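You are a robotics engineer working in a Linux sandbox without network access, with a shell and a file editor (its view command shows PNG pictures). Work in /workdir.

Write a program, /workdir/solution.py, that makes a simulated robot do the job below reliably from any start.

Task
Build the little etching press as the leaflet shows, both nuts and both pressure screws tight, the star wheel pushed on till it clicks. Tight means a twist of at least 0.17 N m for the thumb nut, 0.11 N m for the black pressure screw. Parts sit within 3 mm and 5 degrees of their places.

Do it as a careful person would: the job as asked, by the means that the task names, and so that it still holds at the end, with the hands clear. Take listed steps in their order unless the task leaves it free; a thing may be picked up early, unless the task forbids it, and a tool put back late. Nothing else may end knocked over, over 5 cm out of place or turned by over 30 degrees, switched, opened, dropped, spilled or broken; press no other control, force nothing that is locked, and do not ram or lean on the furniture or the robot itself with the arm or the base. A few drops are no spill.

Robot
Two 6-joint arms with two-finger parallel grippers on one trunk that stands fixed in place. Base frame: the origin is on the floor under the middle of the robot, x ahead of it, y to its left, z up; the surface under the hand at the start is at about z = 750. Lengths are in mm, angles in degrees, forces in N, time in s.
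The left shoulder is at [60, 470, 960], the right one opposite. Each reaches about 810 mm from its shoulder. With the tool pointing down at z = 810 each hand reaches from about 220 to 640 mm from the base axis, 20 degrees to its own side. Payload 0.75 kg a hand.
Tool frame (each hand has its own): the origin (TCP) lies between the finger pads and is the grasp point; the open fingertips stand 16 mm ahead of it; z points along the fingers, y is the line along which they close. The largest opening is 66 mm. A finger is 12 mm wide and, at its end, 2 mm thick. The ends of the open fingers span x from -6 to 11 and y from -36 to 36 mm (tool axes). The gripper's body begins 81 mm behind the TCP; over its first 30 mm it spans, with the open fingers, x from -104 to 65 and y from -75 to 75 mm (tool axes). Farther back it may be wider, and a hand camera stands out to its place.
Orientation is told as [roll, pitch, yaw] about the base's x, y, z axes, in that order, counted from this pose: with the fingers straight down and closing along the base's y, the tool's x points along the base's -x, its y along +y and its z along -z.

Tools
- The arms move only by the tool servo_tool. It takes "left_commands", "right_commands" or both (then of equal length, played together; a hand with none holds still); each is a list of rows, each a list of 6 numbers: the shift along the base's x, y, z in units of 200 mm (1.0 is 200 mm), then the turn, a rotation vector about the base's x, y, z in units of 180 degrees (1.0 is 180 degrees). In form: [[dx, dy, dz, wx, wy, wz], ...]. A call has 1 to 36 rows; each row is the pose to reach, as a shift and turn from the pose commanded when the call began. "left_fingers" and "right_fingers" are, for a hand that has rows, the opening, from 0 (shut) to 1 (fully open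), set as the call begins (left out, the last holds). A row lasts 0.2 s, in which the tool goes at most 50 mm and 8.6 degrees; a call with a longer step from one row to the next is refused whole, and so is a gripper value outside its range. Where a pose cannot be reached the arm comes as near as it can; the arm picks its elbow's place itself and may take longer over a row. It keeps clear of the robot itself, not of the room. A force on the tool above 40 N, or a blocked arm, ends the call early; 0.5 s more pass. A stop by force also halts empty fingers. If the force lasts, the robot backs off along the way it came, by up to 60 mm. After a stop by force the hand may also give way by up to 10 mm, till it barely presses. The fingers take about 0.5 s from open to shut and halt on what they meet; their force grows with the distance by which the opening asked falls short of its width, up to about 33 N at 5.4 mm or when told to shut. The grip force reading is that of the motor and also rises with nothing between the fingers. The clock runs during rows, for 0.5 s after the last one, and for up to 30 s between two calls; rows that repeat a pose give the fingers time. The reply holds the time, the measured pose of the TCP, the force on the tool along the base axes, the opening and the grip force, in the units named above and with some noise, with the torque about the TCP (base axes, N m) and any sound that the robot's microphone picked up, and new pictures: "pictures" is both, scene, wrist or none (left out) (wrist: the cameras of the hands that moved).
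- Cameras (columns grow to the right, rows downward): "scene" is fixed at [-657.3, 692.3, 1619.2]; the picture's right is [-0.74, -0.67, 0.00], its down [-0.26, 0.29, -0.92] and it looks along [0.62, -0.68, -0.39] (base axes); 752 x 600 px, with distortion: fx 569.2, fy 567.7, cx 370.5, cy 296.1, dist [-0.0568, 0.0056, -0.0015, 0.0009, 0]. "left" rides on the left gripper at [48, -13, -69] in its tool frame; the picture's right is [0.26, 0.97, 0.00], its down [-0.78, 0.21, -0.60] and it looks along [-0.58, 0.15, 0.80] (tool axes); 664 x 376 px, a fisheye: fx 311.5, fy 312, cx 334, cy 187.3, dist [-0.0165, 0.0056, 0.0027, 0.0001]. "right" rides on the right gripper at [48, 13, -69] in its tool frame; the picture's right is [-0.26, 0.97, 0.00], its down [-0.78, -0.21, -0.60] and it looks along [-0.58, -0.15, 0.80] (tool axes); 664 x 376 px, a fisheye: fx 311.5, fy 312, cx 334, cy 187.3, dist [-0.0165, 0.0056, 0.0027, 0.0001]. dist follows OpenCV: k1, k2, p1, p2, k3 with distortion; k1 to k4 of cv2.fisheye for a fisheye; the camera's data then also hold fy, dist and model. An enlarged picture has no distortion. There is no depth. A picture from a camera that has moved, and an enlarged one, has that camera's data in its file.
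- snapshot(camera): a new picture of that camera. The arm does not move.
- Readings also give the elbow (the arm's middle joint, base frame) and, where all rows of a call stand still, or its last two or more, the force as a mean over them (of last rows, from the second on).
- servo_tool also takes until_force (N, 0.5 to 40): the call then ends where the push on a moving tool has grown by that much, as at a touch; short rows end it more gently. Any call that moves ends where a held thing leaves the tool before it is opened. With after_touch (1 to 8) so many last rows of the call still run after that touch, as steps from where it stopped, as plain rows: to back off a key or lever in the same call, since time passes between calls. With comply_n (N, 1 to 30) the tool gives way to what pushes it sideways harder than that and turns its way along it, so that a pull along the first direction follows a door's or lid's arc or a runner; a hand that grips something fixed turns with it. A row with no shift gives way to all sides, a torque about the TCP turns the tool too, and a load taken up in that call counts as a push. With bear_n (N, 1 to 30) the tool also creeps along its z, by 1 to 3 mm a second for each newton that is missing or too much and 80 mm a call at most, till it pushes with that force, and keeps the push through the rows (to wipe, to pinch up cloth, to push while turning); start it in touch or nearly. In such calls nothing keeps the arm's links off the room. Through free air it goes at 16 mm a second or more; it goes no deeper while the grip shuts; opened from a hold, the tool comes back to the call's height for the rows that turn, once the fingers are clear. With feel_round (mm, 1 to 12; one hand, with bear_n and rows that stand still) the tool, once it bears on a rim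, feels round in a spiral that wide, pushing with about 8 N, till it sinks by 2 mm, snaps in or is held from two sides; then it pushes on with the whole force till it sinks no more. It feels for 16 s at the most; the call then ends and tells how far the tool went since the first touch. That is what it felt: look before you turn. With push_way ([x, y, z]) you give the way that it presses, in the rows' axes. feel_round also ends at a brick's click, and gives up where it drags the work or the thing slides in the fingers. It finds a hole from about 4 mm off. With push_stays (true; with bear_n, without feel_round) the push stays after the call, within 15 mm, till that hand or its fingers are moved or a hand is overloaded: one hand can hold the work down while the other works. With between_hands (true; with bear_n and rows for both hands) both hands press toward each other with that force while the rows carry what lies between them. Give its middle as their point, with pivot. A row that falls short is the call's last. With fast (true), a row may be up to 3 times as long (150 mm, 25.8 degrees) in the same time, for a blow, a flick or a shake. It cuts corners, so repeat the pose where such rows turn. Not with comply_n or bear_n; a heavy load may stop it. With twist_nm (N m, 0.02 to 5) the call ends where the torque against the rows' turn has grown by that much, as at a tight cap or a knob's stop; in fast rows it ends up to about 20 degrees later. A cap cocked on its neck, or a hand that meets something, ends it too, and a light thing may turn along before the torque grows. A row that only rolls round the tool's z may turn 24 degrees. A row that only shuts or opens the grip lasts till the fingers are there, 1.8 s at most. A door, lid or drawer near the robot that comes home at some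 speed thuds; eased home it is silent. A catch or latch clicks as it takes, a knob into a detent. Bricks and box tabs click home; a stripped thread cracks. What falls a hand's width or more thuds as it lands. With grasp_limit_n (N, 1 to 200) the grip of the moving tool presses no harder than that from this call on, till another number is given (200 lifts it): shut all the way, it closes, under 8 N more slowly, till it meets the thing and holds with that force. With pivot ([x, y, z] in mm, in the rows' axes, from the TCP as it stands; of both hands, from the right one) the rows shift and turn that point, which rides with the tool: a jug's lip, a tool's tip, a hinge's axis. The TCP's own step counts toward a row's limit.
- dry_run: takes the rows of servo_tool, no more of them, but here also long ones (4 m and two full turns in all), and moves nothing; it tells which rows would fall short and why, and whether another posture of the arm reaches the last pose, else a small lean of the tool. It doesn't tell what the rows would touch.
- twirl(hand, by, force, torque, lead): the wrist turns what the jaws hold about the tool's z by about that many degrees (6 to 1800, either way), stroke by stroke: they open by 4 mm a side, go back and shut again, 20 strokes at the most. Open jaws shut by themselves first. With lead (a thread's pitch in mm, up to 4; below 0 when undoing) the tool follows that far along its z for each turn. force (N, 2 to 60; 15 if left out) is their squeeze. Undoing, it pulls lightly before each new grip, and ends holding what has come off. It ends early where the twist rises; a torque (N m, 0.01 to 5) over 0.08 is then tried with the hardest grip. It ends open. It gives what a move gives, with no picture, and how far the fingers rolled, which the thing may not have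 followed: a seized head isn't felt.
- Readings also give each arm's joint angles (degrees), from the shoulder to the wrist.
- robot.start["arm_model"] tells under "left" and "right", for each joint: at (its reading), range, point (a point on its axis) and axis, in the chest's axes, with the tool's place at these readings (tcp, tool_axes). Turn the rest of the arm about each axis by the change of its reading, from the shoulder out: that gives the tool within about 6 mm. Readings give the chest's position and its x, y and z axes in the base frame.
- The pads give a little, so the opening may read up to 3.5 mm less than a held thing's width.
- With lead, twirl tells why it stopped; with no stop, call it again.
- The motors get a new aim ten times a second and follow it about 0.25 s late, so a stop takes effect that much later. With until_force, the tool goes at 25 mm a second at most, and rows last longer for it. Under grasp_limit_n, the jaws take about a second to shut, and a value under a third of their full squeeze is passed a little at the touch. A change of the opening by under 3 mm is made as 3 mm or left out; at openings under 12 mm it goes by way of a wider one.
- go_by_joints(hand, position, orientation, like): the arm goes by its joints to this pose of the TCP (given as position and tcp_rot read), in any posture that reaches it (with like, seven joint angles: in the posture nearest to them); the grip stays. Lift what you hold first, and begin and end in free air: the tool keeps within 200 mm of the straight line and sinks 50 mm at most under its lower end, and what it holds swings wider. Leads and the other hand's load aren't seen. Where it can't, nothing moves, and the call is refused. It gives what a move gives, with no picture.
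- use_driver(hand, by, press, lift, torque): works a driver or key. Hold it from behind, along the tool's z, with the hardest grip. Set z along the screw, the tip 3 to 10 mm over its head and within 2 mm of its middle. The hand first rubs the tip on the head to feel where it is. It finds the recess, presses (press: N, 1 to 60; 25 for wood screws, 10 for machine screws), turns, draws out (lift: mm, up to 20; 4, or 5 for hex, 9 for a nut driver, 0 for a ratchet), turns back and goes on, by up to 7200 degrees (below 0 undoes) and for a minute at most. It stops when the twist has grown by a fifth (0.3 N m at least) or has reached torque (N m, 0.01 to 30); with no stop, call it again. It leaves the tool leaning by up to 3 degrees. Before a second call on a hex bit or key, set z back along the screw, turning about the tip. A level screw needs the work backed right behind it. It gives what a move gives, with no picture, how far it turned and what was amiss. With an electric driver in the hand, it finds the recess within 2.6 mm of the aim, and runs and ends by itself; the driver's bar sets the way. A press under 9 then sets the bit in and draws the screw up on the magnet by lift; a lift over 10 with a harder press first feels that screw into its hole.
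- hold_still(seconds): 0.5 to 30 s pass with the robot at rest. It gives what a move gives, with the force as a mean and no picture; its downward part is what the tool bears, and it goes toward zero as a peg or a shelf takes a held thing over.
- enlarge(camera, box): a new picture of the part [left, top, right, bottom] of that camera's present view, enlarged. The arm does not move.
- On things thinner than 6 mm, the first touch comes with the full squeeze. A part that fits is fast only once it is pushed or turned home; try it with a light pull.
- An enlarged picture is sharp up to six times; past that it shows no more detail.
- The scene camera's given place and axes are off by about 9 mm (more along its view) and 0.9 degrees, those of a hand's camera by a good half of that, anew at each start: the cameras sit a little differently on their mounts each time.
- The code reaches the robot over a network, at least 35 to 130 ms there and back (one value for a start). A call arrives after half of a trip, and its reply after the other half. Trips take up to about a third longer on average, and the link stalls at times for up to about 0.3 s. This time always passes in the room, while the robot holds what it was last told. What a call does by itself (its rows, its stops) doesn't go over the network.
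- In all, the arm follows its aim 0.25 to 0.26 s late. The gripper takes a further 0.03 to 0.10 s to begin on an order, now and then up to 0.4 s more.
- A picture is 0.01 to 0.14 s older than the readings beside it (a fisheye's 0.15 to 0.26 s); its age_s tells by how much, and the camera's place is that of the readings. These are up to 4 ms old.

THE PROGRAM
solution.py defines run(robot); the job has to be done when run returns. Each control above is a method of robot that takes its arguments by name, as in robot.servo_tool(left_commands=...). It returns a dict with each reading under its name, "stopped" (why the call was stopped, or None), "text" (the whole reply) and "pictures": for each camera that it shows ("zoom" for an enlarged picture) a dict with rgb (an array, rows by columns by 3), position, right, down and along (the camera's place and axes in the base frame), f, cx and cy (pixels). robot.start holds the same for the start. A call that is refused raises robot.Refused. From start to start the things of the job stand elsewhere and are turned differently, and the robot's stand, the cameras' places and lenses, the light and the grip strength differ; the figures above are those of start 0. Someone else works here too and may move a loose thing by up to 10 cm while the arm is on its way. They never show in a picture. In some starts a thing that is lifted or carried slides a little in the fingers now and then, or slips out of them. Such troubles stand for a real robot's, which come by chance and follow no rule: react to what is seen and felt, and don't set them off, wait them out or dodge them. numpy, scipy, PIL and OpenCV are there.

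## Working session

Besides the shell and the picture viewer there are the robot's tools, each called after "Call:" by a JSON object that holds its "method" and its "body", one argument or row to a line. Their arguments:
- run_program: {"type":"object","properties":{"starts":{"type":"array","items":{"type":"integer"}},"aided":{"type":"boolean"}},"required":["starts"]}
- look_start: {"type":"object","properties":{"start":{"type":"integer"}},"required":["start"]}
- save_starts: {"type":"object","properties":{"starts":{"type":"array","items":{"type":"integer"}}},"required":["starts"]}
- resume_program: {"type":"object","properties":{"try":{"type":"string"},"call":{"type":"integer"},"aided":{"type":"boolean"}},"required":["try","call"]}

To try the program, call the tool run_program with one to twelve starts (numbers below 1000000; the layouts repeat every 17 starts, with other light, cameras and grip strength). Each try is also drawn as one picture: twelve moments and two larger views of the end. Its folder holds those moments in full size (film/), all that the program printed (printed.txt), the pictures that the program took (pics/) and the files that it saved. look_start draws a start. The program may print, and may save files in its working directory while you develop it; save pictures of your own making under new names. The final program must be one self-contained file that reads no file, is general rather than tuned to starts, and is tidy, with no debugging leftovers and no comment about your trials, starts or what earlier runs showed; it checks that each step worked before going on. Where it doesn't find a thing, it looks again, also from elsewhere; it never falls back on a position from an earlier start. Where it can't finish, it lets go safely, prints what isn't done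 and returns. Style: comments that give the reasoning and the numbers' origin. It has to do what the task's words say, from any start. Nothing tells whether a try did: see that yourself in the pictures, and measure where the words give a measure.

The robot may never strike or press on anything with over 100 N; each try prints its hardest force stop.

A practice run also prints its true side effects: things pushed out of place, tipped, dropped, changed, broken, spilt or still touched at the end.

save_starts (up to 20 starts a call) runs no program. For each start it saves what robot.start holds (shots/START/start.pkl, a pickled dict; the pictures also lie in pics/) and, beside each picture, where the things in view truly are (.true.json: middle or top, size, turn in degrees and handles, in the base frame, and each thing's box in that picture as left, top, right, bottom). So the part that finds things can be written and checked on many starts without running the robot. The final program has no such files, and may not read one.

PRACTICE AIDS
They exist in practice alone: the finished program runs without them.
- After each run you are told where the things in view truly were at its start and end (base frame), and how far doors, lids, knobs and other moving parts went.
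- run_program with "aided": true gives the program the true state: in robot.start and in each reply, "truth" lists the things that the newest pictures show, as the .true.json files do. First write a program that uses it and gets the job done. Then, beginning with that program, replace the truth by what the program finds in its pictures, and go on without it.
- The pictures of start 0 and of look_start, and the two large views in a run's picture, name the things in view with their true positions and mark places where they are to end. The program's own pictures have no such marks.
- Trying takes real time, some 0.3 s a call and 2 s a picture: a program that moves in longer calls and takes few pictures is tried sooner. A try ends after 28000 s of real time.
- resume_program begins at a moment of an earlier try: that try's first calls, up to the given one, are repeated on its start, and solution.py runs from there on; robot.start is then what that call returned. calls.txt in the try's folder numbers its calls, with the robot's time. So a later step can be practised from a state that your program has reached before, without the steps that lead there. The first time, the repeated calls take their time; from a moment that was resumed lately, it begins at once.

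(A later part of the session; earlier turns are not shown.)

Call:
{"method": "run_program", "body": {
  "starts": [86,87,88,89,90,92,94,95,98,99,100,101],
  "aided": true
}}

```text
start 86: the program ran to its end; ended at 1810 s after 1211 calls; force stops 0; side effects: none; picture: runs/048_start86/film.png
truly, at the start (base frame, mm): short bearing block middle [370.0, 195.0, 766.0], turned -117.0 degrees; tall bearing block middle [418.0, -37.0, 773.0], turned -103.0 degrees; guide roller middle [480.0, 340.0, 775.0], turned -90.0 degrees; short bearing block middle [549.0, 464.0, 766.0], turned -176.0 degrees; tall bearing block middle [404.0, -283.0, 773.0], turned -76.0 degrees; guide roller middle [480.0, 405.0, 775.0], turned -90.0 degrees; lower roller middle [485.0, 250.0, 782.0], turned -90.0 degrees; long-shafted roller middle [484.0, -150.0, 782.0], turned -90.0 degrees; little press bed middle [610.0, 330.0, 773.0], turned -90.0 degrees; felt pad middle [385.0, 50.0, 772.0], turned -90.0 degrees; crosshead middle [500.0, -245.0, 773.0], turned -90.0 degrees; thumb nut middle [442.0, 46.0, 767.0], turned 15.0 degrees; thumb nut middle [353.0, -42.0, 767.0], turned -89.0 degrees; black pressure screw middle [383.0, -128.0, 774.0], turned -119.0 degrees; black pressure screw middle [670.0, -284.0, 774.0], turned 73.0 degrees; little star wheel middle [612.0, -195.0, 778.0], turned -90.0 degrees
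truly, at the end (base frame, mm): tall bearing block middle [595.0, 50.0, 852.0], turned 90.0 degrees; guide roller middle [554.0, -23.0, 799.0], turned -90.0 degrees; tall bearing block middle [516.0, 50.0, 852.0], turned -90.0 degrees; guide roller middle [555.0, 122.0, 799.0], turned -90.0 degrees; long-shafted roller middle [545.0, 50.0, 835.0], turned -90.0 degrees; little press bed middle [555.0, 50.0, 811.0], turned -90.0 degrees; felt pad middle [555.0, 50.0, 818.0], turned -90.0 degrees; crosshead middle [555.0, 50.0, 873.0], turned 91.0 degrees; thumb nut middle [595.0, 29.0, 884.0], turned -48.0 degrees; thumb nut middle [517.0, 71.0, 890.0], turned 78.0 degrees; black pressure screw middle [387.0, -130.0, 774.0], turned -29.0 degrees; little star wheel middle [612.0, -195.0, 778.0], turned -90.0 degrees
Stopped, as the thumb nut is not tight. Not done: near thumb nut, look at bed and felt, far pressure screw, near pressure screw, star wheel, last look at bed and felt

start 87: the program ran to its end; ended at 2442 s after 1369 calls; force stops 0; side effects: none; picture: runs/048_start87/film.png
truly, at the start (base frame, mm): short bearing block middle [323.0, 189.0, 766.0], turned -3.0 degrees; tall bearing block middle [245.0, -200.0, 773.0], turned 62.0 degrees; guide roller middle [380.0, 390.0, 775.0], turned -90.0 degrees; short bearing block middle [294.0, 376.0, 766.0], turned 104.0 degrees; tall bearing block middle [265.0, 14.0, 773.0], turned 177.0 degrees; guide roller middle [380.0, 455.0, 775.0], turned -90.0 degrees; lower roller middle [385.0, 300.0, 782.0], turned -90.0 degrees; long-shafted roller middle [385.0, -100.0, 782.0], turned -90.0 degrees; little press bed middle [510.0, 380.0, 773.0], turned -90.0 degrees; felt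 pad middle [285.0, 100.0, 772.0], turned -90.0 degrees; crosshead middle [400.0, -195.0, 773.0], turned -90.0 degrees; thumb nut middle [250.0, -266.0, 767.0], turned -4.0 degrees; thumb nut middle [294.0, -56.0, 767.0], turned 1.0 degrees; black pressure screw middle [334.0, -253.0, 774.0], turned 146.0 degrees; black pressure screw middle [503.0, -316.0, 774.0], turned -135.0 degrees; little star wheel middle [583.0, -173.0, 771.0], turned 0.0 degrees
truly, at the end (base frame, mm): tall bearing block middle [418.0, 100.0, 852.0], turned -90.0 degrees; guide roller middle [456.0, 27.0, 799.0], turned 90.0 degrees; short bearing block middle [418.0, 99.0, 782.0], turned -90.0 degrees; tall bearing block middle [496.0, 99.0, 852.0], turned -90.0 degrees; lower roller middle [456.0, 99.0, 792.0], turned 90.0 degrees; long-shafted roller middle [448.0, 99.0, 835.0], turned -90.0 degrees; little press bed middle [457.0, 100.0, 811.0], turned -90.0 degrees; felt pad middle [457.0, 99.0, 818.0], turned 90.0 degrees; crosshead middle [456.0, 99.0, 873.0], turned -90.0 degrees; thumb nut middle [418.0, 120.0, 884.0], turned 120.0 degrees; thumb nut middle [496.0, 78.0, 884.0], turned -138.0 degrees; black pressure screw middle [417.0, 99.0, 891.0], turned 174.0 degrees; black pressure screw middle [495.0, 99.0, 891.0], turned -156.0 degrees; little star wheel middle [389.0, 99.0, 835.0], turned 90.0 degrees
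The press is built.

start 88: the program ran to its end; ended at 2226 s after 1302 calls; force stops 0; side effects: none; picture: runs/048_start88/film.png
truly, at the start (base frame, mm): short bearing block middle [386.0, 51.0, 766.0], turned -38.0 degrees; tall bearing block middle [402.0, -533.0, 763.0], turned -4.0 degrees; guide roller middle [380.0, 190.0, 775.0], turned -90.0 degrees; short bearing block middle [303.0, 241.0, 766.0], turned 135.0 degrees; tall bearing block middle [262.0, -461.0, 773.0], turned -70.0 degrees; guide roller middle [380.0, 255.0, 775.0], turned -90.0 degrees; lower roller middle [385.0, 100.0, 782.0], turned -90.0 degrees; long-shafted roller middle [384.0, -300.0, 782.0], turned -90.0 degrees; little press bed middle [510.0, 180.0, 773.0], turned -90.0 degrees; felt pad middle [285.0, -100.0, 772.0], turned -90.0 degrees; crosshead middle [400.0, -395.0, 773.0], turned -90.0 degrees; thumb nut middle [242.0, -226.0, 767.0], turned 60.0 degrees; thumb nut middle [291.0, -191.0, 767.0], turned -103.0 degrees; black pressure screw middle [413.0, -487.0, 775.0], turned 117.0 degrees; black pressure screw middle [536.0, -251.0, 775.0], turned -16.0 degrees; little star wheel middle [583.0, -412.0, 771.0], turned 7.0 degrees
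truly, at the end (base frame, mm): short bearing block middle [495.0, -101.0, 782.0], turned -90.0 degrees; guide roller middle [457.0, -29.0, 799.0], turned -90.0 degrees; short bearing block middle [416.0, -101.0, 782.0], turned -90.0 degrees; tall bearing block middle [417.0, -100.0, 852.0], turned 90.0 degrees; guide roller middle [455.0, -173.0, 799.0], turned 90.0 degrees; lower roller middle [456.0, -101.0, 792.0], turned 90.0 degrees; long-shafted roller middle [447.0, -101.0, 835.0], turned -90.0 degrees; little press bed middle [455.0, -101.0, 811.0], turned -90.0 degrees; felt pad middle [456.0, -100.0, 818.0], turned 90.0 degrees; crosshead middle [455.0, -102.0, 873.0], turned 90.0 degrees; thumb nut middle [416.0, -80.0, 884.0], turned -63.0 degrees; thumb nut middle [494.0, -122.0, 884.0], turned 119.0 degrees; black pressure screw middle [494.0, -102.0, 891.0], turned -169.0 degrees; black pressure screw middle [416.0, -102.0, 891.0], turned 167.0 degrees; little star wheel middle [388.0, -101.0, 835.0], turned 90.0 degrees; blue t-shirt middle [442.0, 691.0, 760.0], its own corners (two of the hem, then the upper outer ends) [[242.0, 842.0, 752.0], [265.0, 530.0, 752.0], [555.0, 479.0, 754.0], [539.0, 864.0, 751.0]], the middle of its top edge [550.0, 691.0, 752.0], 56% lying open
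The press is built.

start 89: the program ran to its end; ended at 2209 s after 1274 calls; force stops 0; side effects: none; picture: runs/048_start89/film.png
truly, at the start (base frame, mm): short bearing block middle [316.0, -9.0, 766.0], turned 178.0 degrees; tall bearing block middle [307.0, -431.0, 773.0], turned 57.0 degrees; guide roller middle [430.0, 140.0, 775.0], turned -90.0 degrees; short bearing block middle [418.0, 288.0, 756.0], turned 82.0 degrees; tall bearing block middle [404.0, -174.0, 773.0], turned 118.0 degrees; guide roller middle [430.0, 205.0, 775.0], turned -90.0 degrees; lower roller middle [435.0, 50.0, 782.0], turned -90.0 degrees; long-shafted roller middle [435.0, -350.0, 782.0], turned -90.0 degrees; little press bed middle [560.0, 130.0, 773.0], turned -90.0 degrees; felt pad middle [335.0, -150.0, 772.0], turned -90.0 degrees; crosshead middle [450.0, -445.0, 773.0], turned -90.0 degrees; thumb nut middle [383.0, -278.0, 767.0], turned 75.0 degrees; thumb nut middle [306.0, -507.0, 767.0], turned -109.0 degrees; black pressure screw middle [277.0, -574.0, 764.0], turned -144.0 degrees; black pressure screw middle [482.0, -561.0, 766.0], turned -158.0 degrees; little star wheel middle [562.0, -395.0, 778.0], turned -90.0 degrees
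truly, at the end (base frame, mm): tall bearing block middle [548.0, -149.0, 852.0], turned -90.0 degrees; guide roller middle [510.0, -221.0, 799.0], turned 90.0 degrees; short bearing block middle [469.0, -149.0, 782.0], turned 90.0 degrees; tall bearing block middle [470.0, -149.0, 852.0], turned -90.0 degrees; guide roller middle [507.0, -77.0, 799.0], turned 90.0 degrees; lower roller middle [507.0, -149.0, 792.0], turned 90.0 degrees; long-shafted roller middle [499.0, -149.0, 835.0], turned -90.0 degrees; little press bed middle [508.0, -150.0, 811.0], turned -90.0 degrees; felt pad middle [509.0, -149.0, 818.0], turned -90.0 degrees; crosshead middle [508.0, -149.0, 873.0], turned -90.0 degrees; thumb nut middle [547.0, -170.0, 884.0], turned -134.0 degrees; thumb nut middle [469.0, -128.0, 884.0], turned -126.0 degrees; black pressure screw middle [547.0, -149.0, 891.0], turned -89.0 degrees; black pressure screw middle [469.0, -149.0, 891.0], turned -165.0 degrees; little star wheel middle [441.0, -149.0, 835.0], turned 90.0 degrees; blue t-shirt middle [492.0, 641.0, 760.0], its own corners (two of the hem, then the upper outer ends) [[292.0, 792.0, 752.0], [315.0, 480.0, 752.0], [604.0, 429.0, 754.0], [589.0, 814.0, 751.0]], the middle of its top edge [600.0, 642.0, 752.0], 56% lying open
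The press is built.

start 90: the program ran to its end; ended at 3196 s after 2144 calls; force stops 0; side effects: none; picture: runs/048_start90/film.png
truly, at the start (base frame, mm): short bearing block middle [343.0, 143.0, 766.0], turned -9.0 degrees; tall bearing block middle [366.0, -443.0, 759.0], turned 39.0 degrees; guide roller middle [480.0, 290.0, 775.0], turned -90.0 degrees; short bearing block middle [371.0, 341.0, 766.0], turned -78.0 degrees; tall bearing block middle [469.0, -155.0, 773.0], turned 23.0 degrees; guide roller middle [480.0, 355.0, 775.0], turned -90.0 degrees; lower roller middle [485.0, 200.0, 782.0], turned -90.0 degrees; long-shafted roller middle [485.0, -200.0, 782.0], turned -90.0 degrees; little press bed middle [610.0, 280.0, 773.0], turned -90.0 degrees; felt pad middle [385.0, 0.0, 772.0], turned -90.0 degrees; crosshead middle [500.0, -295.0, 773.0], turned -90.0 degrees; thumb nut middle [458.0, -397.0, 767.0], turned 167.0 degrees; thumb nut middle [441.0, -110.0, 767.0], turned 156.0 degrees; black pressure screw middle [626.0, -423.0, 774.0], turned -124.0 degrees; black pressure screw middle [576.0, -150.0, 774.0], turned -91.0 degrees; little star wheel middle [632.0, -332.0, 778.0], turned -178.0 degrees
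truly, at the end (base frame, mm): guide roller middle [560.0, -75.0, 799.0], turned -90.0 degrees; short bearing block middle [521.0, -3.0, 782.0], turned -90.0 degrees; tall bearing block middle [521.0, -2.0, 852.0], turned 90.0 degrees; guide roller middle [560.0, 69.0, 799.0], turned -90.0 degrees; lower roller middle [561.0, -3.0, 792.0], turned 90.0 degrees; long-shafted roller middle [551.0, -2.0, 835.0], turned -90.0 degrees; little press bed middle [559.0, -3.0, 811.0], turned -90.0 degrees; felt pad middle [560.0, -3.0, 818.0], turned -90.0 degrees; crosshead middle [559.0, -3.0, 873.0], turned -90.0 degrees; thumb nut middle [599.0, -23.0, 884.0], turned -178.0 degrees; thumb nut middle [521.0, 19.0, 884.0], turned -160.0 degrees; black pressure screw middle [598.0, -3.0, 891.0], turned 114.0 degrees; black pressure screw middle [520.0, -3.0, 891.0], turned 167.0 degrees; little star wheel middle [492.0, -2.0, 835.0], turned 90.0 degrees; blue t-shirt middle [542.0, 791.0, 760.0], its own corners (two of the hem, then the upper outer ends) [[342.0, 942.0, 752.0], [365.0, 630.0, 752.0], [654.0, 579.0, 754.0], [639.0, 964.0, 751.0]], the middle of its top edge [650.0, 792.0, 752.0], 56% lying open
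The press is built.

start 92: the program ran to its end; ended at 844 s after 620 calls; force stops 0; side effects: none; picture: runs/048_start92/film.png
truly, at the start (base frame, mm): short bearing block middle [351.0, 79.0, 766.0], turned 121.0 degrees; tall bearing block middle [328.0, -115.0, 773.0], turned 153.0 degrees; guide roller middle [380.0, 290.0, 775.0], turned -90.0 degrees; short bearing block middle [452.0, 241.0, 766.0], turned -20.0 degrees; tall bearing block middle [413.0, -409.0, 773.0], turned -33.0 degrees; guide roller middle [380.0, 355.0, 775.0], turned -90.0 degrees; lower roller middle [385.0, 200.0, 782.0], turned -90.0 degrees; long-shafted roller middle [384.0, -200.0, 782.0], turned -90.0 degrees; little press bed middle [510.0, 280.0, 773.0], turned -90.0 degrees; felt pad middle [285.0, 0.0, 772.0], turned -90.0 degrees; crosshead middle [400.0, -295.0, 773.0], turned -90.0 degrees; thumb nut middle [522.0, -430.0, 759.0], turned 13.0 degrees; thumb nut middle [326.0, -365.0, 767.0], turned 139.0 degrees; black pressure screw middle [229.0, -479.0, 764.0], turned 84.0 degrees; black pressure screw middle [486.0, -349.0, 774.0], turned -50.0 degrees; little star wheel middle [512.0, -245.0, 778.0], turned -90.0 degrees
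truly, at the end (base frame, mm): short bearing block middle [416.0, 0.0, 782.0], turned 90.0 degrees; tall bearing block middle [328.0, -115.0, 773.0], turned 153.0 degrees; guide roller middle [380.0, 290.0, 775.0], turned -90.0 degrees; tall bearing block middle [413.0, -409.0, 773.0], turned -33.0 degrees; guide roller middle [380.0, 355.0, 775.0], turned -90.0 degrees; lower roller middle [456.0, 0.0, 792.0], turned -90.0 degrees; long-shafted roller middle [384.0, -200.0, 782.0], turned -90.0 degrees; little press bed middle [510.0, 280.0, 773.0], turned -90.0 degrees; felt pad middle [285.0, 0.0, 772.0], turned -90.0 degrees; crosshead middle [400.0, -295.0, 773.0], turned -90.0 degrees; thumb nut middle [522.0, -430.0, 759.0], turned 12.0 degrees; thumb nut middle [326.0, -365.0, 767.0], turned 139.0 degrees; black pressure screw middle [229.0, -479.0, 764.0], turned 84.0 degrees; black pressure screw middle [485.0, -350.0, 775.0], turned -139.0 degrees; little star wheel middle [512.0, -245.0, 778.0], turned -90.0 degrees; blue t-shirt middle [442.0, 791.0, 760.0], its own corners (two of the hem, then the upper outer ends) [[242.0, 942.0, 752.0], [265.0, 630.0, 752.0], [555.0, 579.0, 754.0], [539.0, 964.0, 751.0]], the middle of its top edge [550.0, 791.0, 752.0], 56% lying open
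Stopped, as the lower roller is nowhere to be seen. Not done: lower roller, right guide roller, left guide roller, bed, felt, long-shafted roller, far tall block, near tall block, crosshead, far thumb nut, near thumb nut, look at bed and felt, far pressure screw, near pressure screw, star wheel, last look at bed and felt

start 94: the program ran to its end; ended at 1023 s after 681 calls; force stops 0; side effects: none; picture: runs/048_start94/film.png
truly, at the start (base frame, mm): short bearing block middle [414.0, 277.0, 766.0], turned 147.0 degrees; tall bearing block middle [327.0, 32.0, 773.0], turned -133.0 degrees; guide roller middle [430.0, 440.0, 775.0], turned -90.0 degrees; short bearing block middle [468.0, 542.0, 766.0], turned -141.0 degrees; tall bearing block middle [287.0, 232.0, 772.0], turned -179.0 degrees; guide roller middle [430.0, 505.0, 775.0], turned -90.0 degrees; lower roller middle [435.0, 350.0, 782.0], turned -90.0 degrees; long-shafted roller middle [434.0, -50.0, 782.0], turned -90.0 degrees; little press bed middle [560.0, 430.0, 773.0], turned -90.0 degrees; felt pad middle [335.0, 150.0, 772.0], turned -90.0 degrees; crosshead middle [450.0, -145.0, 773.0], turned -90.0 degrees; thumb nut middle [385.0, 48.0, 767.0], turned -178.0 degrees; thumb nut middle [329.0, -282.0, 762.0], turned 178.0 degrees; black pressure screw middle [315.0, -155.0, 774.0], turned -71.0 degrees; black pressure screw middle [710.0, -212.0, 760.0], turned -72.0 degrees; little star wheel middle [562.0, -95.0, 778.0], turned -90.0 degrees
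truly, at the end (base frame, mm): short bearing block middle [466.0, 149.0, 782.0], turned -90.0 degrees; tall bearing block middle [467.0, 149.0, 852.0], turned 89.0 degrees; guide roller middle [507.0, 78.0, 799.0], turned 90.0 degrees; tall bearing block middle [545.0, 149.0, 852.0], turned -90.0 degrees; lower roller middle [505.0, 149.0, 792.0], turned -90.0 degrees; long-shafted roller middle [494.0, 149.0, 835.0], turned -90.0 degrees; little press bed middle [505.0, 148.0, 811.0], turned 90.0 degrees; felt pad middle [506.0, 149.0, 818.0], turned 90.0 degrees; crosshead middle [506.0, 150.0, 873.0], turned 90.0 degrees; thumb nut middle [544.0, 129.0, 887.0], turned -107.0 degrees; thumb nut middle [329.0, -282.0, 762.0], turned 178.0 degrees; black pressure screw middle [317.0, -154.0, 775.0], turned 15.0 degrees; black pressure screw middle [710.0, -212.0, 760.0], turned -72.0 degrees; little star wheel middle [562.0, -95.0, 778.0], turned -90.0 degrees
Stopped, as the thumb nut is not tight. Not done: far thumb nut, near thumb nut, look at bed and felt, far pressure screw, near pressure screw, star wheel, last look at bed and felt

start 95: the program ran to its end; ended at 1069 s after 747 calls; force stops 0; side effects: none; picture: runs/048_start95/film.png
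truly, at the start (base frame, mm): short bearing block middle [349.0, 241.0, 766.0], turned 136.0 degrees; tall bearing block middle [289.0, -69.0, 773.0], turned -107.0 degrees; guide roller middle [430.0, 440.0, 775.0], turned -90.0 degrees; short bearing block middle [343.0, 445.0, 766.0], turned -84.0 degrees; tall bearing block middle [483.0, -288.0, 759.0], turned -42.0 degrees; guide roller middle [430.0, 505.0, 775.0], turned -90.0 degrees; lower roller middle [435.0, 350.0, 782.0], turned -90.0 degrees; long-shafted roller middle [434.0, -50.0, 782.0], turned -90.0 degrees; little press bed middle [560.0, 430.0, 773.0], turned -90.0 degrees; felt pad middle [335.0, 150.0, 772.0], turned -90.0 degrees; crosshead middle [450.0, -145.0, 773.0], turned -90.0 degrees; thumb nut middle [394.0, -244.0, 767.0], turned -174.0 degrees; thumb nut middle [345.0, -171.0, 767.0], turned -115.0 degrees; black pressure screw middle [349.0, 37.0, 774.0], turned 141.0 degrees; black pressure screw middle [533.0, -80.0, 774.0], turned -103.0 degrees; little star wheel middle [600.0, -241.0, 778.0], turned 175.0 degrees
truly, at the end (base frame, mm): short bearing block middle [466.0, 150.0, 782.0], turned -89.0 degrees; tall bearing block middle [544.0, 150.0, 852.0], turned -90.0 degrees; guide roller middle [506.0, 78.0, 799.0], turned 90.0 degrees; tall bearing block middle [466.0, 150.0, 852.0], turned 90.0 degrees; guide roller middle [505.0, 221.0, 799.0], turned -90.0 degrees; lower roller middle [505.0, 150.0, 792.0], turned -90.0 degrees; long-shafted roller middle [496.0, 150.0, 835.0], turned -90.0 degrees; little press bed middle [506.0, 150.0, 811.0], turned 90.0 degrees; felt pad middle [505.0, 149.0, 818.0], turned 90.0 degrees; crosshead middle [450.0, -145.0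, 773.0], turned -90.0 degrees; thumb nut middle [394.0, -244.0, 767.0], turned -174.0 degrees; thumb nut middle [345.0, -171.0, 767.0], turned -115.0 degrees; black pressure screw middle [350.0, 39.0, 775.0], turned 52.0 degrees; black pressure screw middle [535.0, -80.0, 775.0], turned -15.0 degrees
Stopped, as the crosshead is not in place. Not done: crosshead, far thumb nut, near thumb nut, look at bed and felt, far pressure screw, near pressure screw, star wheel, last look at bed and felt

start 98: the program ran to its end; ended at 1671 s after 1001 calls; force stops 0; side effects: none; picture: runs/048_start98/film.png
truly, at the start (base frame, mm): short bearing block middle [356.0, 99.0, 766.0], turned -47.0 degrees; tall bearing block middle [355.0, -355.0, 759.0], turned -164.0 degrees; guide roller middle [380.0, 390.0, 775.0], turned -90.0 degrees; short bearing block middle [249.0, 331.0, 766.0], turned 11.0 degrees; tall bearing block middle [325.0, -216.0, 773.0], turned -71.0 degrees; guide roller middle [380.0, 455.0, 775.0], turned -90.0 degrees; lower roller middle [385.0, 300.0, 782.0], turned -90.0 degrees; long-shafted roller middle [385.0, -100.0, 782.0], turned -90.0 degrees; little press bed middle [510.0, 380.0, 773.0], turned -90.0 degrees; felt pad middle [285.0, 100.0, 772.0], turned -90.0 degrees; crosshead middle [400.0, -195.0, 773.0], turned -90.0 degrees; thumb nut middle [270.0, -239.0, 767.0], turned 82.0 degrees; thumb nut middle [276.0, -330.0, 759.0], turned 136.0 degrees; black pressure screw middle [301.0, -143.0, 774.0], turned -69.0 degrees; black pressure screw middle [506.0, -243.0, 774.0], turned 0.0 degrees; little star wheel middle [512.0, -145.0, 778.0], turned -90.0 degrees
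truly, at the end (base frame, mm): tall bearing block middle [417.0, 99.0, 852.0], turned -90.0 degrees; guide roller middle [457.0, 27.0, 799.0], turned 90.0 degrees; tall bearing block middle [495.0, 99.0, 852.0], turned -90.0 degrees; guide roller middle [457.0, 171.0, 799.0], turned -90.0 degrees; long-shafted roller middle [445.0, 100.0, 835.0], turned -90.0 degrees; little press bed middle [457.0, 99.0, 811.0], turned -90.0 degrees; felt pad middle [457.0, 99.0, 818.0], turned 90.0 degrees; crosshead middle [456.0, 98.0, 873.0], turned -90.0 degrees; thumb nut middle [417.0, 120.0, 884.0], turned -97.0 degrees; thumb nut middle [495.0, 78.0, 884.0], turned -86.0 degrees; black pressure screw middle [495.0, 98.0, 893.0], turned -47.0 degrees; black pressure screw middle [507.0, -246.0, 775.0], turned -90.0 degrees; little star wheel middle [513.0, -146.0, 778.0], turned -90.0 degrees
Stopped, as the pressure screw is not tight. Not done: far pressure screw, near pressure screw, star wheel, last look at bed and felt

start 99: the program ran to its end; ended at 2399 s after 1345 calls; force stops 0; side effects: none; picture: runs/048_start99/film.png
truly, at the start (base frame, mm): short bearing block middle [401.0, 184.0, 766.0], turned -138.0 degrees; tall bearing block middle [342.0, -93.0, 773.0], turned -32.0 degrees; guide roller middle [380.0, 340.0, 775.0], turned -90.0 degrees; short bearing block middle [242.0, 389.0, 766.0], turned 124.0 degrees; tall bearing block middle [505.0, -380.0, 763.0], turned -178.0 degrees; guide roller middle [380.0, 405.0, 775.0], turned -90.0 degrees; lower roller middle [385.0, 250.0, 782.0], turned -90.0 degrees; long-shafted roller middle [384.0, -150.0, 782.0], turned -90.0 degrees; little press bed middle [510.0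, 330.0, 773.0], turned -90.0 degrees; felt pad middle [285.0, 50.0, 772.0], turned -90.0 degrees; crosshead middle [400.0, -245.0, 773.0], turned -90.0 degrees; thumb nut middle [321.0, -360.0, 767.0], turned 102.0 degrees; thumb nut middle [316.0, -270.0, 767.0], turned -114.0 degrees; black pressure screw middle [401.0, -494.0, 764.0], turned -89.0 degrees; black pressure screw middle [548.0, -322.0, 774.0], turned -115.0 degrees; little star wheel middle [580.0, -234.0, 776.0], turned -92.0 degrees
truly, at the end (base frame, mm): short bearing block middle [418.0, 50.0, 782.0], turned -90.0 degrees; tall bearing block middle [496.0, 50.0, 852.0], turned -90.0 degrees; guide roller middle [457.0, -22.0, 799.0], turned -90.0 degrees; tall bearing block middle [418.0, 50.0, 852.0], turned 90.0 degrees; guide roller middle [457.0, 122.0, 799.0], turned -90.0 degrees; lower roller middle [458.0, 50.0, 792.0], turned 90.0 degrees; long-shafted roller middle [448.0, 50.0, 835.0], turned -90.0 degrees; little press bed middle [457.0, 49.0, 811.0], turned -89.0 degrees; felt pad middle [457.0, 51.0, 818.0], turned 90.0 degrees; crosshead middle [456.0, 51.0, 873.0], turned -90.0 degrees; thumb nut middle [496.0, 29.0, 884.0], turned 28.0 degrees; thumb nut middle [418.0, 71.0, 884.0], turned -41.0 degrees; black pressure screw middle [495.0, 51.0, 891.0], turned -76.0 degrees; black pressure screw middle [417.0, 51.0, 891.0], turned -158.0 degrees; little star wheel middle [389.0, 50.0, 835.0], turned -89.0 degrees; blue t-shirt middle [442.0, 841.0, 760.0], its own corners (two of the hem, then the upper outer ends) [[242.0, 992.0, 752.0], [265.0, 680.0, 752.0], [555.0, 629.0, 754.0], [539.0, 1014.0, 751.0]], the middle of its top edge [550.0, 841.0, 752.0], 56% lying open
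The press is built.

start 100: the program ran to its end; ended at 2221 s after 1253 calls; force stops 0; side effects: none; picture: runs/048_start100/film.png
truly, at the start (base frame, mm): short bearing block middle [389.0, 239.0, 766.0], turned 1.0 degrees; tall bearing block middle [320.0, -311.0, 773.0], turned 104.0 degrees; guide roller middle [380.0, 390.0, 775.0], turned -90.0 degrees; short bearing block middle [266.0, 384.0, 766.0], turned -52.0 degrees; tall bearing block middle [363.0, 40.0, 773.0], turned 10.0 degrees; guide roller middle [380.0, 455.0, 775.0], turned -90.0 degrees; lower roller middle [385.0, 300.0, 782.0], turned -90.0 degrees; long-shafted roller middle [384.0, -100.0, 782.0], turned -90.0 degrees; little press bed middle [510.0, 380.0, 773.0], turned -90.0 degrees; felt pad middle [285.0, 100.0, 772.0], turned -90.0 degrees; crosshead middle [400.0, -195.0, 773.0], turned -90.0 degrees; thumb nut middle [423.0, -264.0, 767.0], turned -116.0 degrees; thumb nut middle [245.0, -167.0, 767.0], turned 97.0 degrees; black pressure screw middle [314.0, -263.0, 774.0], turned -56.0 degrees; black pressure screw middle [489.0, -57.0, 774.0], turned 18.0 degrees; little star wheel middle [566.0, -259.0, 778.0], turned -107.0 degrees
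truly, at the end (base frame, mm): tall bearing block middle [418.0, 99.0, 852.0], turned 90.0 degrees; guide roller middle [456.0, 27.0, 799.0], turned 90.0 degrees; short bearing block middle [417.0, 98.0, 782.0], turned 90.0 degrees; guide roller middle [457.0, 170.0, 799.0], turned -90.0 degrees; long-shafted roller middle [448.0, 99.0, 835.0], turned -90.0 degrees; little press bed middle [457.0, 97.0, 811.0], turned -90.0 degrees; felt pad middle [456.0, 100.0, 818.0], turned 90.0 degrees; crosshead middle [456.0, 98.0, 873.0], turned -90.0 degrees; thumb nut middle [418.0, 120.0, 884.0], turned -66.0 degrees; thumb nut middle [496.0, 77.0, 884.0], turned -143.0 degrees; black pressure screw middle [417.0, 98.0, 891.0], turned -175.0 degrees; black pressure screw middle [495.0, 98.0, 891.0], turned -156.0 degrees; little star wheel middle [389.0, 99.0, 835.0], turned 89.0 degrees; blue t-shirt middle [442.0, 891.0, 760.0], its own corners (two of the hem, then the upper outer ends) [[242.0, 1042.0, 752.0], [265.0, 730.0, 752.0], [555.0, 679.0, 754.0], [540.0, 1064.0, 751.0]], the middle of its top edge [550.0, 891.0, 752.0], 56% lying open
The press is built.

start 101: the program ran to its end; ended at 2923 s after 1900 calls; force stops 0; side effects: none; picture: runs/048_start101/film.png
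truly, at the start (base frame, mm): short bearing block middle [346.0, 129.0, 766.0], turned 123.0 degrees; tall bearing block middle [428.0, -400.0, 773.0], turned -147.0 degrees; guide roller middle [480.0, 290.0, 775.0], turned -90.0 degrees; short bearing block middle [361.0, 351.0, 766.0], turned -115.0 degrees; tall bearing block middle [347.0, -415.0, 772.0], turned 87.0 degrees; guide roller middle [480.0, 355.0, 775.0], turned -90.0 degrees; lower roller middle [485.0, 200.0, 782.0], turned -90.0 degrees; long-shafted roller middle [484.0, -200.0, 782.0], turned -90.0 degrees; little press bed middle [610.0, 280.0, 773.0], turned -90.0 degrees; felt pad middle [385.0, 0.0, 772.0], turned -90.0 degrees; crosshead middle [500.0, -295.0, 773.0], turned -90.0 degrees; thumb nut middle [374.0, -272.0, 767.0], turned -117.0 degrees; thumb nut middle [613.0, -430.0, 759.0], turned 102.0 degrees; black pressure screw middle [345.0, -316.0, 774.0], turned 83.0 degrees; black pressure screw middle [576.0, -362.0, 774.0], turned 32.0 degrees; little star wheel middle [666.0, -335.0, 778.0], turned 89.0 degrees
truly, at the end (base frame, mm): guide roller middle [556.0, 70.0, 799.0], turned -91.0 degrees; short bearing block middle [518.0, -1.0, 782.0], turned 89.0 degrees; tall bearing block middle [518.0, -1.0, 852.0], turned -91.0 degrees; guide roller middle [554.0, -73.0, 799.0], turned -91.0 degrees; lower roller middle [557.0, -1.0, 792.0], turned 89.0 degrees; long-shafted roller middle [548.0, -1.0, 835.0], turned -91.0 degrees; little press bed middle [555.0, -1.0, 811.0], turned -93.0 degrees; felt pad middle [557.0, -1.0, 818.0], turned -90.0 degrees; crosshead middle [556.0, -2.0, 873.0], turned -91.0 degrees; thumb nut middle [518.0, 20.0, 884.0], turned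 82.0 degrees; thumb nut middle [595.0, -23.0, 884.0], turned 175.0 degrees; black pressure screw middle [517.0, -1.0, 891.0], turned 164.0 degrees; black pressure screw middle [595.0, -3.0, 891.0], turned 166.0 degrees; little star wheel middle [489.0, 0.0, 835.0], turned -92.0 degrees; blue t-shirt middle [542.0, 791.0, 760.0], its own corners (two of the hem, then the upper outer ends) [[342.0, 941.0, 752.0], [365.0, 630.0, 752.0], [655.0, 579.0, 754.0], [639.0, 964.0, 751.0]], the middle of its top edge [650.0, 791.0, 752.0], 56% lying open
The press is built.
```

```bash
cd /workdir; for k in 86 92 94 95 98; do echo "=== $k"; grep -n "TROUBLE\|no way\|dry run" runs/048_start$k/notes.txt | cut -c1-200 | tail -14; done
```

```text
=== 86
523:127| TROUBLE the fingers do not get to their place
728:142| TROUBLE the fingers do not get to their place
823:145| TROUBLE the fingers do not get to their place
883:147| TROUBLE the fingers do not get to their place
898:148| TROUBLE the fingers do not get to their place
1022:152| TROUBLE the fingers do not get to their place
1114:157| TROUBLE the fingers do not get to their place
1115:157| TROUBLE the left arm cannot reach that far
1116:157| TROUBLE the left arm cannot reach that far
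1117:157| TROUBLE the left arm cannot reach that far
1118:157| TROUBLE the left arm cannot reach that far
1119:157| TROUBLE the left arm cannot reach that far
1120:157| TROUBLE the left arm cannot reach that far
=== 92
232:86| TROUBLE no grip gets the lower roller to its seat
=== 94
674:125| TROUBLE the fingers do not get to their place
675:125| TROUBLE the left arm cannot reach that far
676:125| TROUBLE the left arm cannot reach that far
677:125| TROUBLE the left arm cannot reach that far
678:125| TROUBLE the left arm cannot reach that far
679:125| TROUBLE the left arm cannot reach that far
680:125| TROUBLE the left arm cannot reach that far
=== 95
664:152| no way [  4.52 -15.41 110.14   0.05  80.26 -77.94] [43.07 44.23 78.35 -4.53 51.03 52.09]
665:152| TROUBLE there is no way to the crosshead
668:153| no way [  4.52 -15.41 110.14   0.05  80.26 -77.94] [  40.56   45.44   69.81   -3.73   58.09 -131.49]
669:153| no way [  4.52 -15.41 110.14   0.05  80.26 -77.94] [  40.26   48.66   70.27   -3.93   54.41 -131.36]
670:153| TROUBLE there is no way to the crosshead
673:154| no way [  4.52 -15.41 110.14   0.05  80.26 -77.94] [ 52.5   37.5   96.5  -54.76  34.21 102.39]
674:154| no way [  4.52 -15.41 110.14   0.05  80.26 -77.94] [ 50.48  42.16  93.96 -57.72  31.88 104.25]
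675:154| TROUBLE there is no way to the crosshead
678:154| no way [  4.52 -15.41 110.14   0.05  80.26 -77.94] [33.28 66.96 30.78 10.27 93.66 38.38]
679:154| no way [  4.52 -15.41 110.14   0.05  80.26 -77.94] [33.71 66.61 37.09 10.33 87.7  37.93]
680:154| TROUBLE there is no way to the crosshead
683:155| no way [  4.54 -15.41 110.12   0.05  80.27 -77.92] [  38.24   50.01   61.36    6.83   73.44 -138.  ]
684:155| no way [  4.54 -15.41 110.12   0.05  80.27 -77.92] [  38.52   51.92   63.99    6.99   68.89 -138.15]
685:155| TROUBLE there is no way to the crosshead
=== 98
913:135| TROUBLE the fingers do not get to their place
914:135| TROUBLE the left arm cannot reach that far
915:135| TROUBLE the left arm cannot reach that far
916:135| TROUBLE the left arm cannot reach that far
917:135| TROUBLE the left arm cannot reach that far
918:135| TROUBLE the left arm cannot reach that far
919:135| TROUBLE the left arm cannot reach that far
```

```bash
cd /workdir; f(){ sed -n "$2p" runs/048_start$1/notes.txt | grep -v "pic " | cut -c1-250; echo; }; f 94 640,675; f 98 885,914; f 86 1098,1115; f 86 515,524; f 86 720,728
```

```text
124|   at [-0.16  0.43  0.4   0.16 -0.03  0.08]
124|   shut 23.8 25.0 32.9 [-0.15  0.57  0.39  0.16 -0.03  0.08]
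124| STR 3 None False went 143 z 117.9 off [ 0.65  1.56 -0.8 ] Tz 0.11 23.8
124|   locate thumb nut [0.88, 0.88, 0.88, 0.88] 0.85 194 moved [-0.06  0.09 -0.62 -0.27  0.16 -0.  ] at [ 38.84 -21.39 124.28] TRUE [ 39 -21 124] yaw 109.0 tilt 0
124|   at [ 0.53 -0.25  2.03 -0.14 -0.03  0.07]
124|   at [ 0.62 -0.27  1.88 -0.14 -0.03  0.07]
124|   shut 23.5 25.0 32.8 [ 0.83  0.28  1.9  -0.27 -0.03 -0.02]
124| STR 4 None False went 143 z 117.28 off [ 0.39  1.66 -2.38] Tz 0.07 23.5
124|   locate thumb nut [0.88, 0.88, 0.88, 0.88] 0.85 194 moved [ 0.24 -0.17 -0.17 -0.23  0.18 -0.  ] at [ 39.1  -21.52 124.11] TRUE [ 39 -21 123] yaw -33.0 tilt 0
124|   at [ 1.42 -2.37  0.31  0.1   0.17  0.15]
124|   at [ 0.73  0.26  3.06 -0.37 -0.13 -0.02]
124|   at [ 0.16  0.35  2.22 -0.41 -0.03 -0.12]
124|   shut 23.2 25.0 32.8 [ 0.05  0.64  2.26 -0.41 -0.03 -0.11]
124| STR 5 None False went 143 z 117.11 off [-0.15  1.06 -2.41] Tz 0.13 23.2
124|   locate thumb nut [0.87, 0.87, 0.87, 0.87] 0.8 195 moved [-0.12  0.09 -0.41 -0.28  0.08 -0.  ] at [ 39.   -21.38 123.7 ] TRUE [ 39 -21 123] yaw -177.0 tilt 0
125|   track [0.85, 0.85] 582 [ 0.4  -0.01 -0.2   0.08 -0.02 -0.09] TRUE none
125|   locate thumb nut [0.87, 0.87, 0.87, 0.88] 0.82 195 moved [ 0.29 -0.33 -0.03 -0.02  0.03 -0.  ] at [ 38.99 -21.47 123.67] TRUE [ 39 -21 123] yaw -177.0 tilt 0
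125|   at [-0.57  0.15 -1.63  0.19 -0.03 -0.11]
125|   shut 23.5 25.0 32.9 [-0.75  0.74 -1.45 -0.01 -0.03 -0.11]
125| STR 6 None False went 143 z 116.67 off [0.48 1.2  1.02] Tz 0.07 23.5
125|   locate thumb nut [0.88, 0.88, 0.88, 0.88] 0.81 194 moved [ 0.1  -0.18 -0.26 -0.15  0.3  -0.  ] at [ 39.13 -21.61 123.41] TRUE [ 39 -21 123] yaw 38.0 tilt 0
125|   at [-0.5   0.25 -0.75  0.09 -0.03 -0.11]
125|   shut 23.8 25.0 33.0 [-0.53  0.75 -0.74 -0.25  0.07 -0.21]
125| STR 7 None False went 143 z 116.41 off [0.37 1.6  0.29] Tz 0.11 23.8
125|   locate thumb nut [0.88, 0.88, 0.88, 0.88] 0.83 194 moved [-0.06  0.17 -0.52 -0.31  0.21 -0.  ] at [ 39.11 -21.39 122.89] TRUE [ 39 -21 122] yaw -107.0 tilt 0
125|   at [ 1.99  0.73  1.65 -0.37 -0.03 -0.02]
125|   at [-3.91 -4.62 -7.03  1.21 -0.13 -0.31]
125| TROUBLE the fingers do not get to their place
125| TROUBLE the left arm cannot reach that far

134|   at [ 1.64 -0.22  4.15 -0.24  0.21  0.03]
134|   at [ 0.54  0.22  2.28 -0.35 -0.19 -0.07]
134|   at [-0.01  0.87  0.56 -0.14  0.22  0.03]
134|   shut 25.9 27.5 33.0 [-0.1   0.37  0.48 -0.04  0.22  0.03]
134| STR 6 None False went 167 z 105.97 off [-0.61  0.01 -1.2 ] Tz 0.09 26.2
134|   locate pressure screw [0.63, 0.63, 0.63, 0.63] 0.52 315 moved [-0.2   0.06 -0.36  0.26  0.13 -0.  ] at [ 39.17  -1.92 130.11] TRUE [ 40  -2 129] yaw 97.0 tilt 0
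134|   at [-0.96 -0.45 -1.32  0.35  0.11 -0.07]
134|   shut 26.2 27.5 32.5 [-0.71  0.18 -1.2   0.01  0.1  -0.36]
134| STR 7 None False went 167 z 105.61 off [-0.2  -0.01  0.36] Tz 0.1 26.2
134|   locate pressure screw [0.69, 0.69, 0.69, 0.7] 0.59 322 moved [ 0.39  0.24 -1.06 -0.29  0.17  0.  ] at [ 39.67  -1.64 129.05] TRUE [ 40  -2 129] yaw -71.0 tilt 0
134|   at [ 0.77 -0.42  3.36 -0.15 -0.2  -0.07]
134|   at [ 1.72  0.12  1.7  -0.24  0.31  0.03]
135|   at [ 0.08  0.01  1.12 -0.24 -0.09  0.03]
135|   shut 26.5 27.5 32.8 [ 0.05  0.29  0.93 -0.24 -0.09  0.03]
135| STR 8 None False went 167 z 104.55 off [-1.04 -0.83 -1.88] Tz 0.13 26.5
135|   locate pressure screw [0.61, 0.61, 0.61, 0.61] 0.49 308 moved [-0.42 -0.23  0.13  0.23 -0.11 -0.  ] at [ 39.26  -1.88 129.18] TRUE [ 40  -2 128] yaw 121.0 tilt 0
135|   at [-1.01 -0.33 -1.06  0.25  0.11 -0.07]
135|   shut 25.9 27.5 32.5 [-0.78  0.02 -1.    0.13  0.11 -0.17]
135| STR 9 None False went 167 z 104.68 off [-0.35 -0.29  0.52] Tz 0.08 25.9
135|   locate pressure screw [0.7, 0.7, 0.69, 0.7] 0.61 317 moved [ 0.05 -0.13 -0.92  0.01  0.16 -0.  ] at [ 39.35  -2.09 128.26] TRUE [ 40  -2 128] yaw -47.0 tilt 0
135|   at [ 1.7  -0.    2.13 -0.14  0.11  0.03]
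135|   at [-0.86  0.09 -3.94  0.08  0.12  0.14]
135|   at [ 0.73  2.16 11.66 -0.84 -0.1   0.01]
135| TROUBLE the fingers do not get to their place
135| TROUBLE the left arm cannot reach that far

156| STROKE left 140 lean 22.5 t 1767.0
156|   locate thumb nut [0.84, 0.84, 0.84, 0.85] 0.81 194 moved [-0.22 -0.54  1.09 -0.44  0.36 -0.  ] at [-39.07  20.58 126.48] TRUE [-38  21 125] yaw -148.0 tilt 0
156|   near 20 [-0.57  0.64  3.03 -0.48  0.05 -0.04]
157|   locate thumb nut [0.86, 0.86, 0.86, 0.86] 0.82 193 moved [ 0.33  0.2  -0.45 -0.01 -0.   -0.  ] at [-38.75  20.77 126.02] TRUE [-38  21 125] yaw -148.0 tilt 0
157|   near 7 [ 0.11 -0.52  2.16  0.04  0.01  0.08]
157|   at [ 1.36  0.07  2.71 -0.16  0.01  0.08]
157|   at [-0.01 -0.03  0.38  0.    0.   -0.01]
157|   shut 23.8 25.0 32.6 [-0.31 -0.44 -0.01  0.2  -0.   -0.01]
157| STR 0 None False went 135 z 119.02 off [ 0.53  0.54 -0.69] Tz 0.07 23.8
157|   locate thumb nut [0.87, 0.87, 0.87, 0.87] 0.83 193 moved [-0.32 -0.13 -0.17 -0.36  0.3  -0.  ] at [-39.01  20.71 125.85] TRUE [-38  21 125] yaw 78.0 tilt 0
157|   at [-1.2  -1.82 -3.43  0.24  0.15 -0.  ]
157|   at [ 1.57 -0.03  2.29 -0.03  0.04  0.1 ]
157|   at [-6.73 -0.86 -7.45  0.65 -0.27 -0.18]
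157| TROUBLE the fingers do not get to their place
157| TROUBLE the left arm cannot reach that far

127|   locate tall bearing block [0.79, 0.81, 0.79, 0.81] 0.73 378 moved [-0.49 -0.41  1.46  0.37 -0.41  0.07] at [-137.52  -87.44    9.14] TRUE [-137  -87    8] yaw -103.0 tilt 0
127|   near 20 [ 0.82  0.58  0.54 -0.08 -0.01  0.4 ]
127|   locate tall bearing block [0.78, 0.78, 0.78, 0.8] 0.69 466 moved [ 0.05  0.25 -0.33  0.24 -0.32 -0.  ] at [-137.55  -87.64    8.81] TRUE [-137  -87    8] yaw -103.0 tilt 0
127|   near 7 [-0.86  0.24 -0.71 -0.15 -0.22  0.01]
127|   at [-0.09 -2.47 -0.56  0.03  0.18 -0.17]
127|   at [-4.64  0.65  5.74 -0.28 -0.51 -0.28]
127| TROUBLE the fingers do not get to their place
129| plan tall bearing block [-151.   -333.05    8.73] take [inf  0.] finish [0.9 inf] direct [inf inf] best [ inf 8.28]

142|   at [ 0.27  1.17  0.56  0.02  0.23 -0.23]
142|   shut 23.8 25.0 32.4 [ 0.74 -0.22  0.31  0.06  0.33 -0.31]
142| STR 1 None False went 64 z 118.78 off [ 0.5   0.61 -1.37] Tz 0.07 23.8
142|   locate thumb nut [0.89, 0.89, 0.89, 0.89] 0.84 217 moved [-0.25 -0.15 -0.11 -0.01  0.2  -0.  ] at [ 38.53 -20.77 125.67] TRUE [ 39 -21 125] yaw -158.0 tilt 0
142|   at [-2.12  0.59  0.62 -0.13 -0.27 -0.37]
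142|   at [ 5.6   1.54  5.45 -0.18  0.56  0.39]
142| TROUBLE the fingers do not get to their place
```

```bash
cd /workdir; f(){ sed -n "$2p" runs/048_start$1/notes.txt | grep -v "pic " | cut -c1-250; echo; }; f 92 195,240; grep -n "adopt" runs/048_start95/notes.txt | cut -c1-160; grep -n "SAVED 0" runs/048_start95/notes.txt | cut -c1-1200; grep -n "plan crosshead" runs/048_start95/notes.txt | head -3
```

```text
83| SAVED near short block 3 265 t 408.7 270.9 MB 221
83| plan lower roller [-70.17 199.38  16.49] take [ 0. inf] finish [4.81 3.94] direct [4.81  inf] best [4.81  inf]
83| take left lower roller lean 0.03 t 408.7
83|   locate lower roller [0.72, 0.72, 0.72, 0.72] 0.53 313 moved [-0.01  0.98 -0.03  0.13  0.   -0.  ] at [-70.2  200.36  16.51] TRUE [-70 200  17] yaw -90.0 tilt 90
83|   near 20 [ 1.01 -0.48  0.44  0.12  0.12 -0.01]
84|   locate lower roller [0.72, 0.72, 0.72, 0.72] 0.46 272 moved [0.04 0.12 0.2  0.16 0.04 0.  ] at [-70.   200.48  16.47] TRUE [-70 200  17] yaw -90.0 tilt 90
84|   near 7 [ 0.16  0.5  -0.01 -0.04 -0.16 -0.33]
84|   at [-0.01  0.2  -0.25 -0.09 -0.05  0.05]
84|   shut 29.4 30.0 32.9 [ 0.29 -0.4  -0.18  0.11 -0.05  0.06]
84|   lifted 26.0 [ 0.98 -1.16  2.57]
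84|   inspect lower roller 3 0.75 226 slid [ 0.17 -0.74 -0.18  0.01 -0.19 -0.04] w 29.4 at [-71.08 201.74  39.84] TRUE [-71 201  40] yaw -91.0 tilt 90
84| put [4.8] True [ 0.41  0.03 64.  ] lean 15.01
84|   inspect lower roller 3 0.81 226 slid [ 0.04 -0.02 -0.08 -0.    0.05 -0.06] w 29.4 at [ -0.3   -3.23 135.49] TRUE [ -1  -4 136] yaw -90.0 tilt 90
84|   track [0.73, 0.73] 211 [ 1.   -0.16 -0.38 -0.02  0.01 -0.29] TRUE none
84|     in 60.0 [0.12 0.13 1.65] [-0.15 -0.25  0.51] [-0.2  1.  -2.7]
84|     in 57.0 [0.73 0.4  2.58] [-0.1  -0.22  0.02] [-2.7  3.2 -2.8]
84|     in 54.5 [-2.13  0.45 -5.75] [ 0.61  0.74 -0.27] [-8.6 10.  -4. ]
85|     in 54.5 [ 0.55  1.03 -6.9 ] [ 0.4   0.24 -0.05] [ 5.8 -5.2 -5.4]
85|     in 44.0 [ 0.28  0.71 -2.91] [0.12 0.16 0.2 ] [ 11.1 -12.6  -4.7]
85|     in 22.0 [2.21 0.98 5.39] [-0.21 -0.51  0.06] [ 1.3  0.2 -0.9]
85|     in 21.0 [2.45 1.29 4.48] [-0.21 -0.51  0.11] [ 1.4  0.6 -0.2]
85|     in 19.0 [2.19 1.03 2.05] [-0.2  -0.22  0.13] [ 2.1 -1.1 -2.1]
85|     in 0.3 [2.66 1.31 3.3 ] [-0.18 -0.08  0.15] [ 0.6  1.3 -1.5]
85|     in -0.7 [2.65 1.24 1.37] [-0.17 -0.19  0.13] [ 3.  -2.5 -2.2]
85|   inspect lower roller 3 0.87 123 slid [ 0.01 -0.06 -0.21 -0.    0.4   0.05] w 29.4 at [ 3.11 -0.17 64.58] TRUE [ 3 -1 65] yaw -90.0 tilt 90
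85|   track [0.75, 0.75] 469 [ 0.6   0.06 -0.72  0.01 -0.03 -0.2 ] TRUE none
85|   locate lower roller [0.59, 0.75, 0.75, 0.75] 0.59 174 moved [ 2.63  0.57  0.1  -0.64  0.51  0.  ] at [ 0.7  -0.07 25.31] TRUE [ 1  0 27] yaw -90.0 tilt 90
85|   seated 2.7 0.82
86| plan lower roller [ 0.7  -0.07 25.31] take [inf inf] finish [4.82 3.94] direct [inf inf] best [inf inf]
86| TROUBLE no grip gets the lower roller to its seat
92| identify [  31.88 -274.44   14.63] [('long-', None), ('lower', None), ('guide', None), ('bed', None), ('felt', None)]
93| identify [  21.21 -268.19   -3.48] [('long-', None), ('lower', None), ('guide', None), ('bed', None), ('felt', None)]
98| identify [113.74 -29.77  21.29] [('long-', None), ('lower', None), ('guide', None), ('bed', None), ('felt', None)]
101| identify [-59.12 320.56  13.03] [('long-', None), ('lower', None), ('guide', None), ('bed', None), ('felt', None)]
107| identify [ 1.08  2.64 26.62] [('long-', None), ('lower', None), ('guide', None), ('bed', None), ('felt', None)]
108| identify [-0.72  0.73 24.59] [('long-', None), ('lower', None), ('guide', None), ('bed', None), ('felt', None)]
110| identify [  27.68 -366.33   13.76] [('long-', None), ('lower', None), ('guide', None), ('bed', None), ('felt', None)]
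111| identify [-105.32 -367.32   13.02] [('long-', None), ('lower', None), ('guide', None), ('bed', None), ('felt', None)]

22:12|   adopt short bearing block [-161.95  294.6     1.15] 0.88 268 []
25:15|   adopt guide roller [-77.   285.78   3.9 ] 0.79 175 []
27:16|   adopt bed [ 55.22 278.05   5.19] 0.89 1228 []
29:17|   adopt lower roller [-70.46 200.52  17.13] 0.77 306 []
34:21|   adopt short bearing block [-156.54   90.6     1.62] 0.89 260 []
40:28|   adopt felt [-170.49    1.39    7.56] 0.88 771 []
46:33|   adopt pressure screw [-156.74 -113.      9.77] 0.78 156 []
51:38|   adopt tall bearing block [-216.14 -219.11    9.1 ] 0.87 350 []
53:38|   adopt crosshead [ -55.16 -295.43    8.51] 0.93 687 []
56:41|   adopt thumb nut [-160.28 -321.32    2.04] 0.79 77 []
60:42|   adopt wooden bush [ -80.36 -374.49    2.28] 0.62 58 []
62:43|   adopt thumb nut [-111.11 -394.18    2.2 ] 0.82 82 []
65:44|   adopt tall bearing block [ -22.38 -437.64   -5.73] 0.72 140 []
67:48|   adopt pressure screw [  27.29 -229.82    7.03] 0.75 147 []
72:50|   adopt wooden bush [  -4.86 -375.58    1.96] 0.6 54 []
75:51|   adopt star wheel [  95.54 -392.47   12.24] 0.72 230 []
81:57|   adopt long-shafted roller [ -71.41 -199.77   16.7 ] 0.71 284 []
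93:70|   adopt guide roller [ -69.45 -182.39    3.1 ] 0.57 99 []
233:92|   adopt guide roller [104.77 -32.96   3.66] 0.56 80 []
247:113|   adopt guide roller [-75.32 354.93   9.54] 0.79 176 []
94:70| SAVED 0 175 [('long-shafted roller', [-71, -199, 16], 0.71), ('lower roller', [-70, 200, 17], 0.77), ('guide roller', [-77, 285, 3], 0.79), ('guide roller', [-69, -182, 3], 0.57), ('bed', [55, 278, 5], 0.89), ('felt', [-170, 1, 7], 0.88), ('crosshead', [-55, -295, 8], 0.93), ('star wheel', [95, -392, 12], 0.72), ('pressure screw', [-156, -112, 9], 0.78), ('pressure screw', [27, -229, 7], 0.75), ('tall bearing block', [-216, -219, 9], 0.87), ('tall bearing block', [-22, -437, -5], 0.72), ('thumb nut', [-111, -394, 2], 0.82), ('thumb nut', [-160, -321, 2], 0.79), ('short bearing block', [-156, 90, 1], 0.89), ('short bearing block', [-161, 294, 1], 0.88), ('wooden bush', [-80, -374, 2], 0.62), ('wooden bush', [-4, -375, 1], 0.6)]
588:139| plan crosshead [ -55.16 -295.43    8.51] take [inf  0.] finish [ 0. inf] direct [inf inf] best [ inf 5.03]
593:140| plan crosshead [ -55.16 -295.43    8.51] take [inf  0.] finish [ 0. inf] direct [inf inf] best [ inf 5.03]
598:141| plan crosshead [ -55.16 -295.43    8.51] take [ inf 0.71] finish [ 0. inf] direct [inf inf] best [ inf 6.89]
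```

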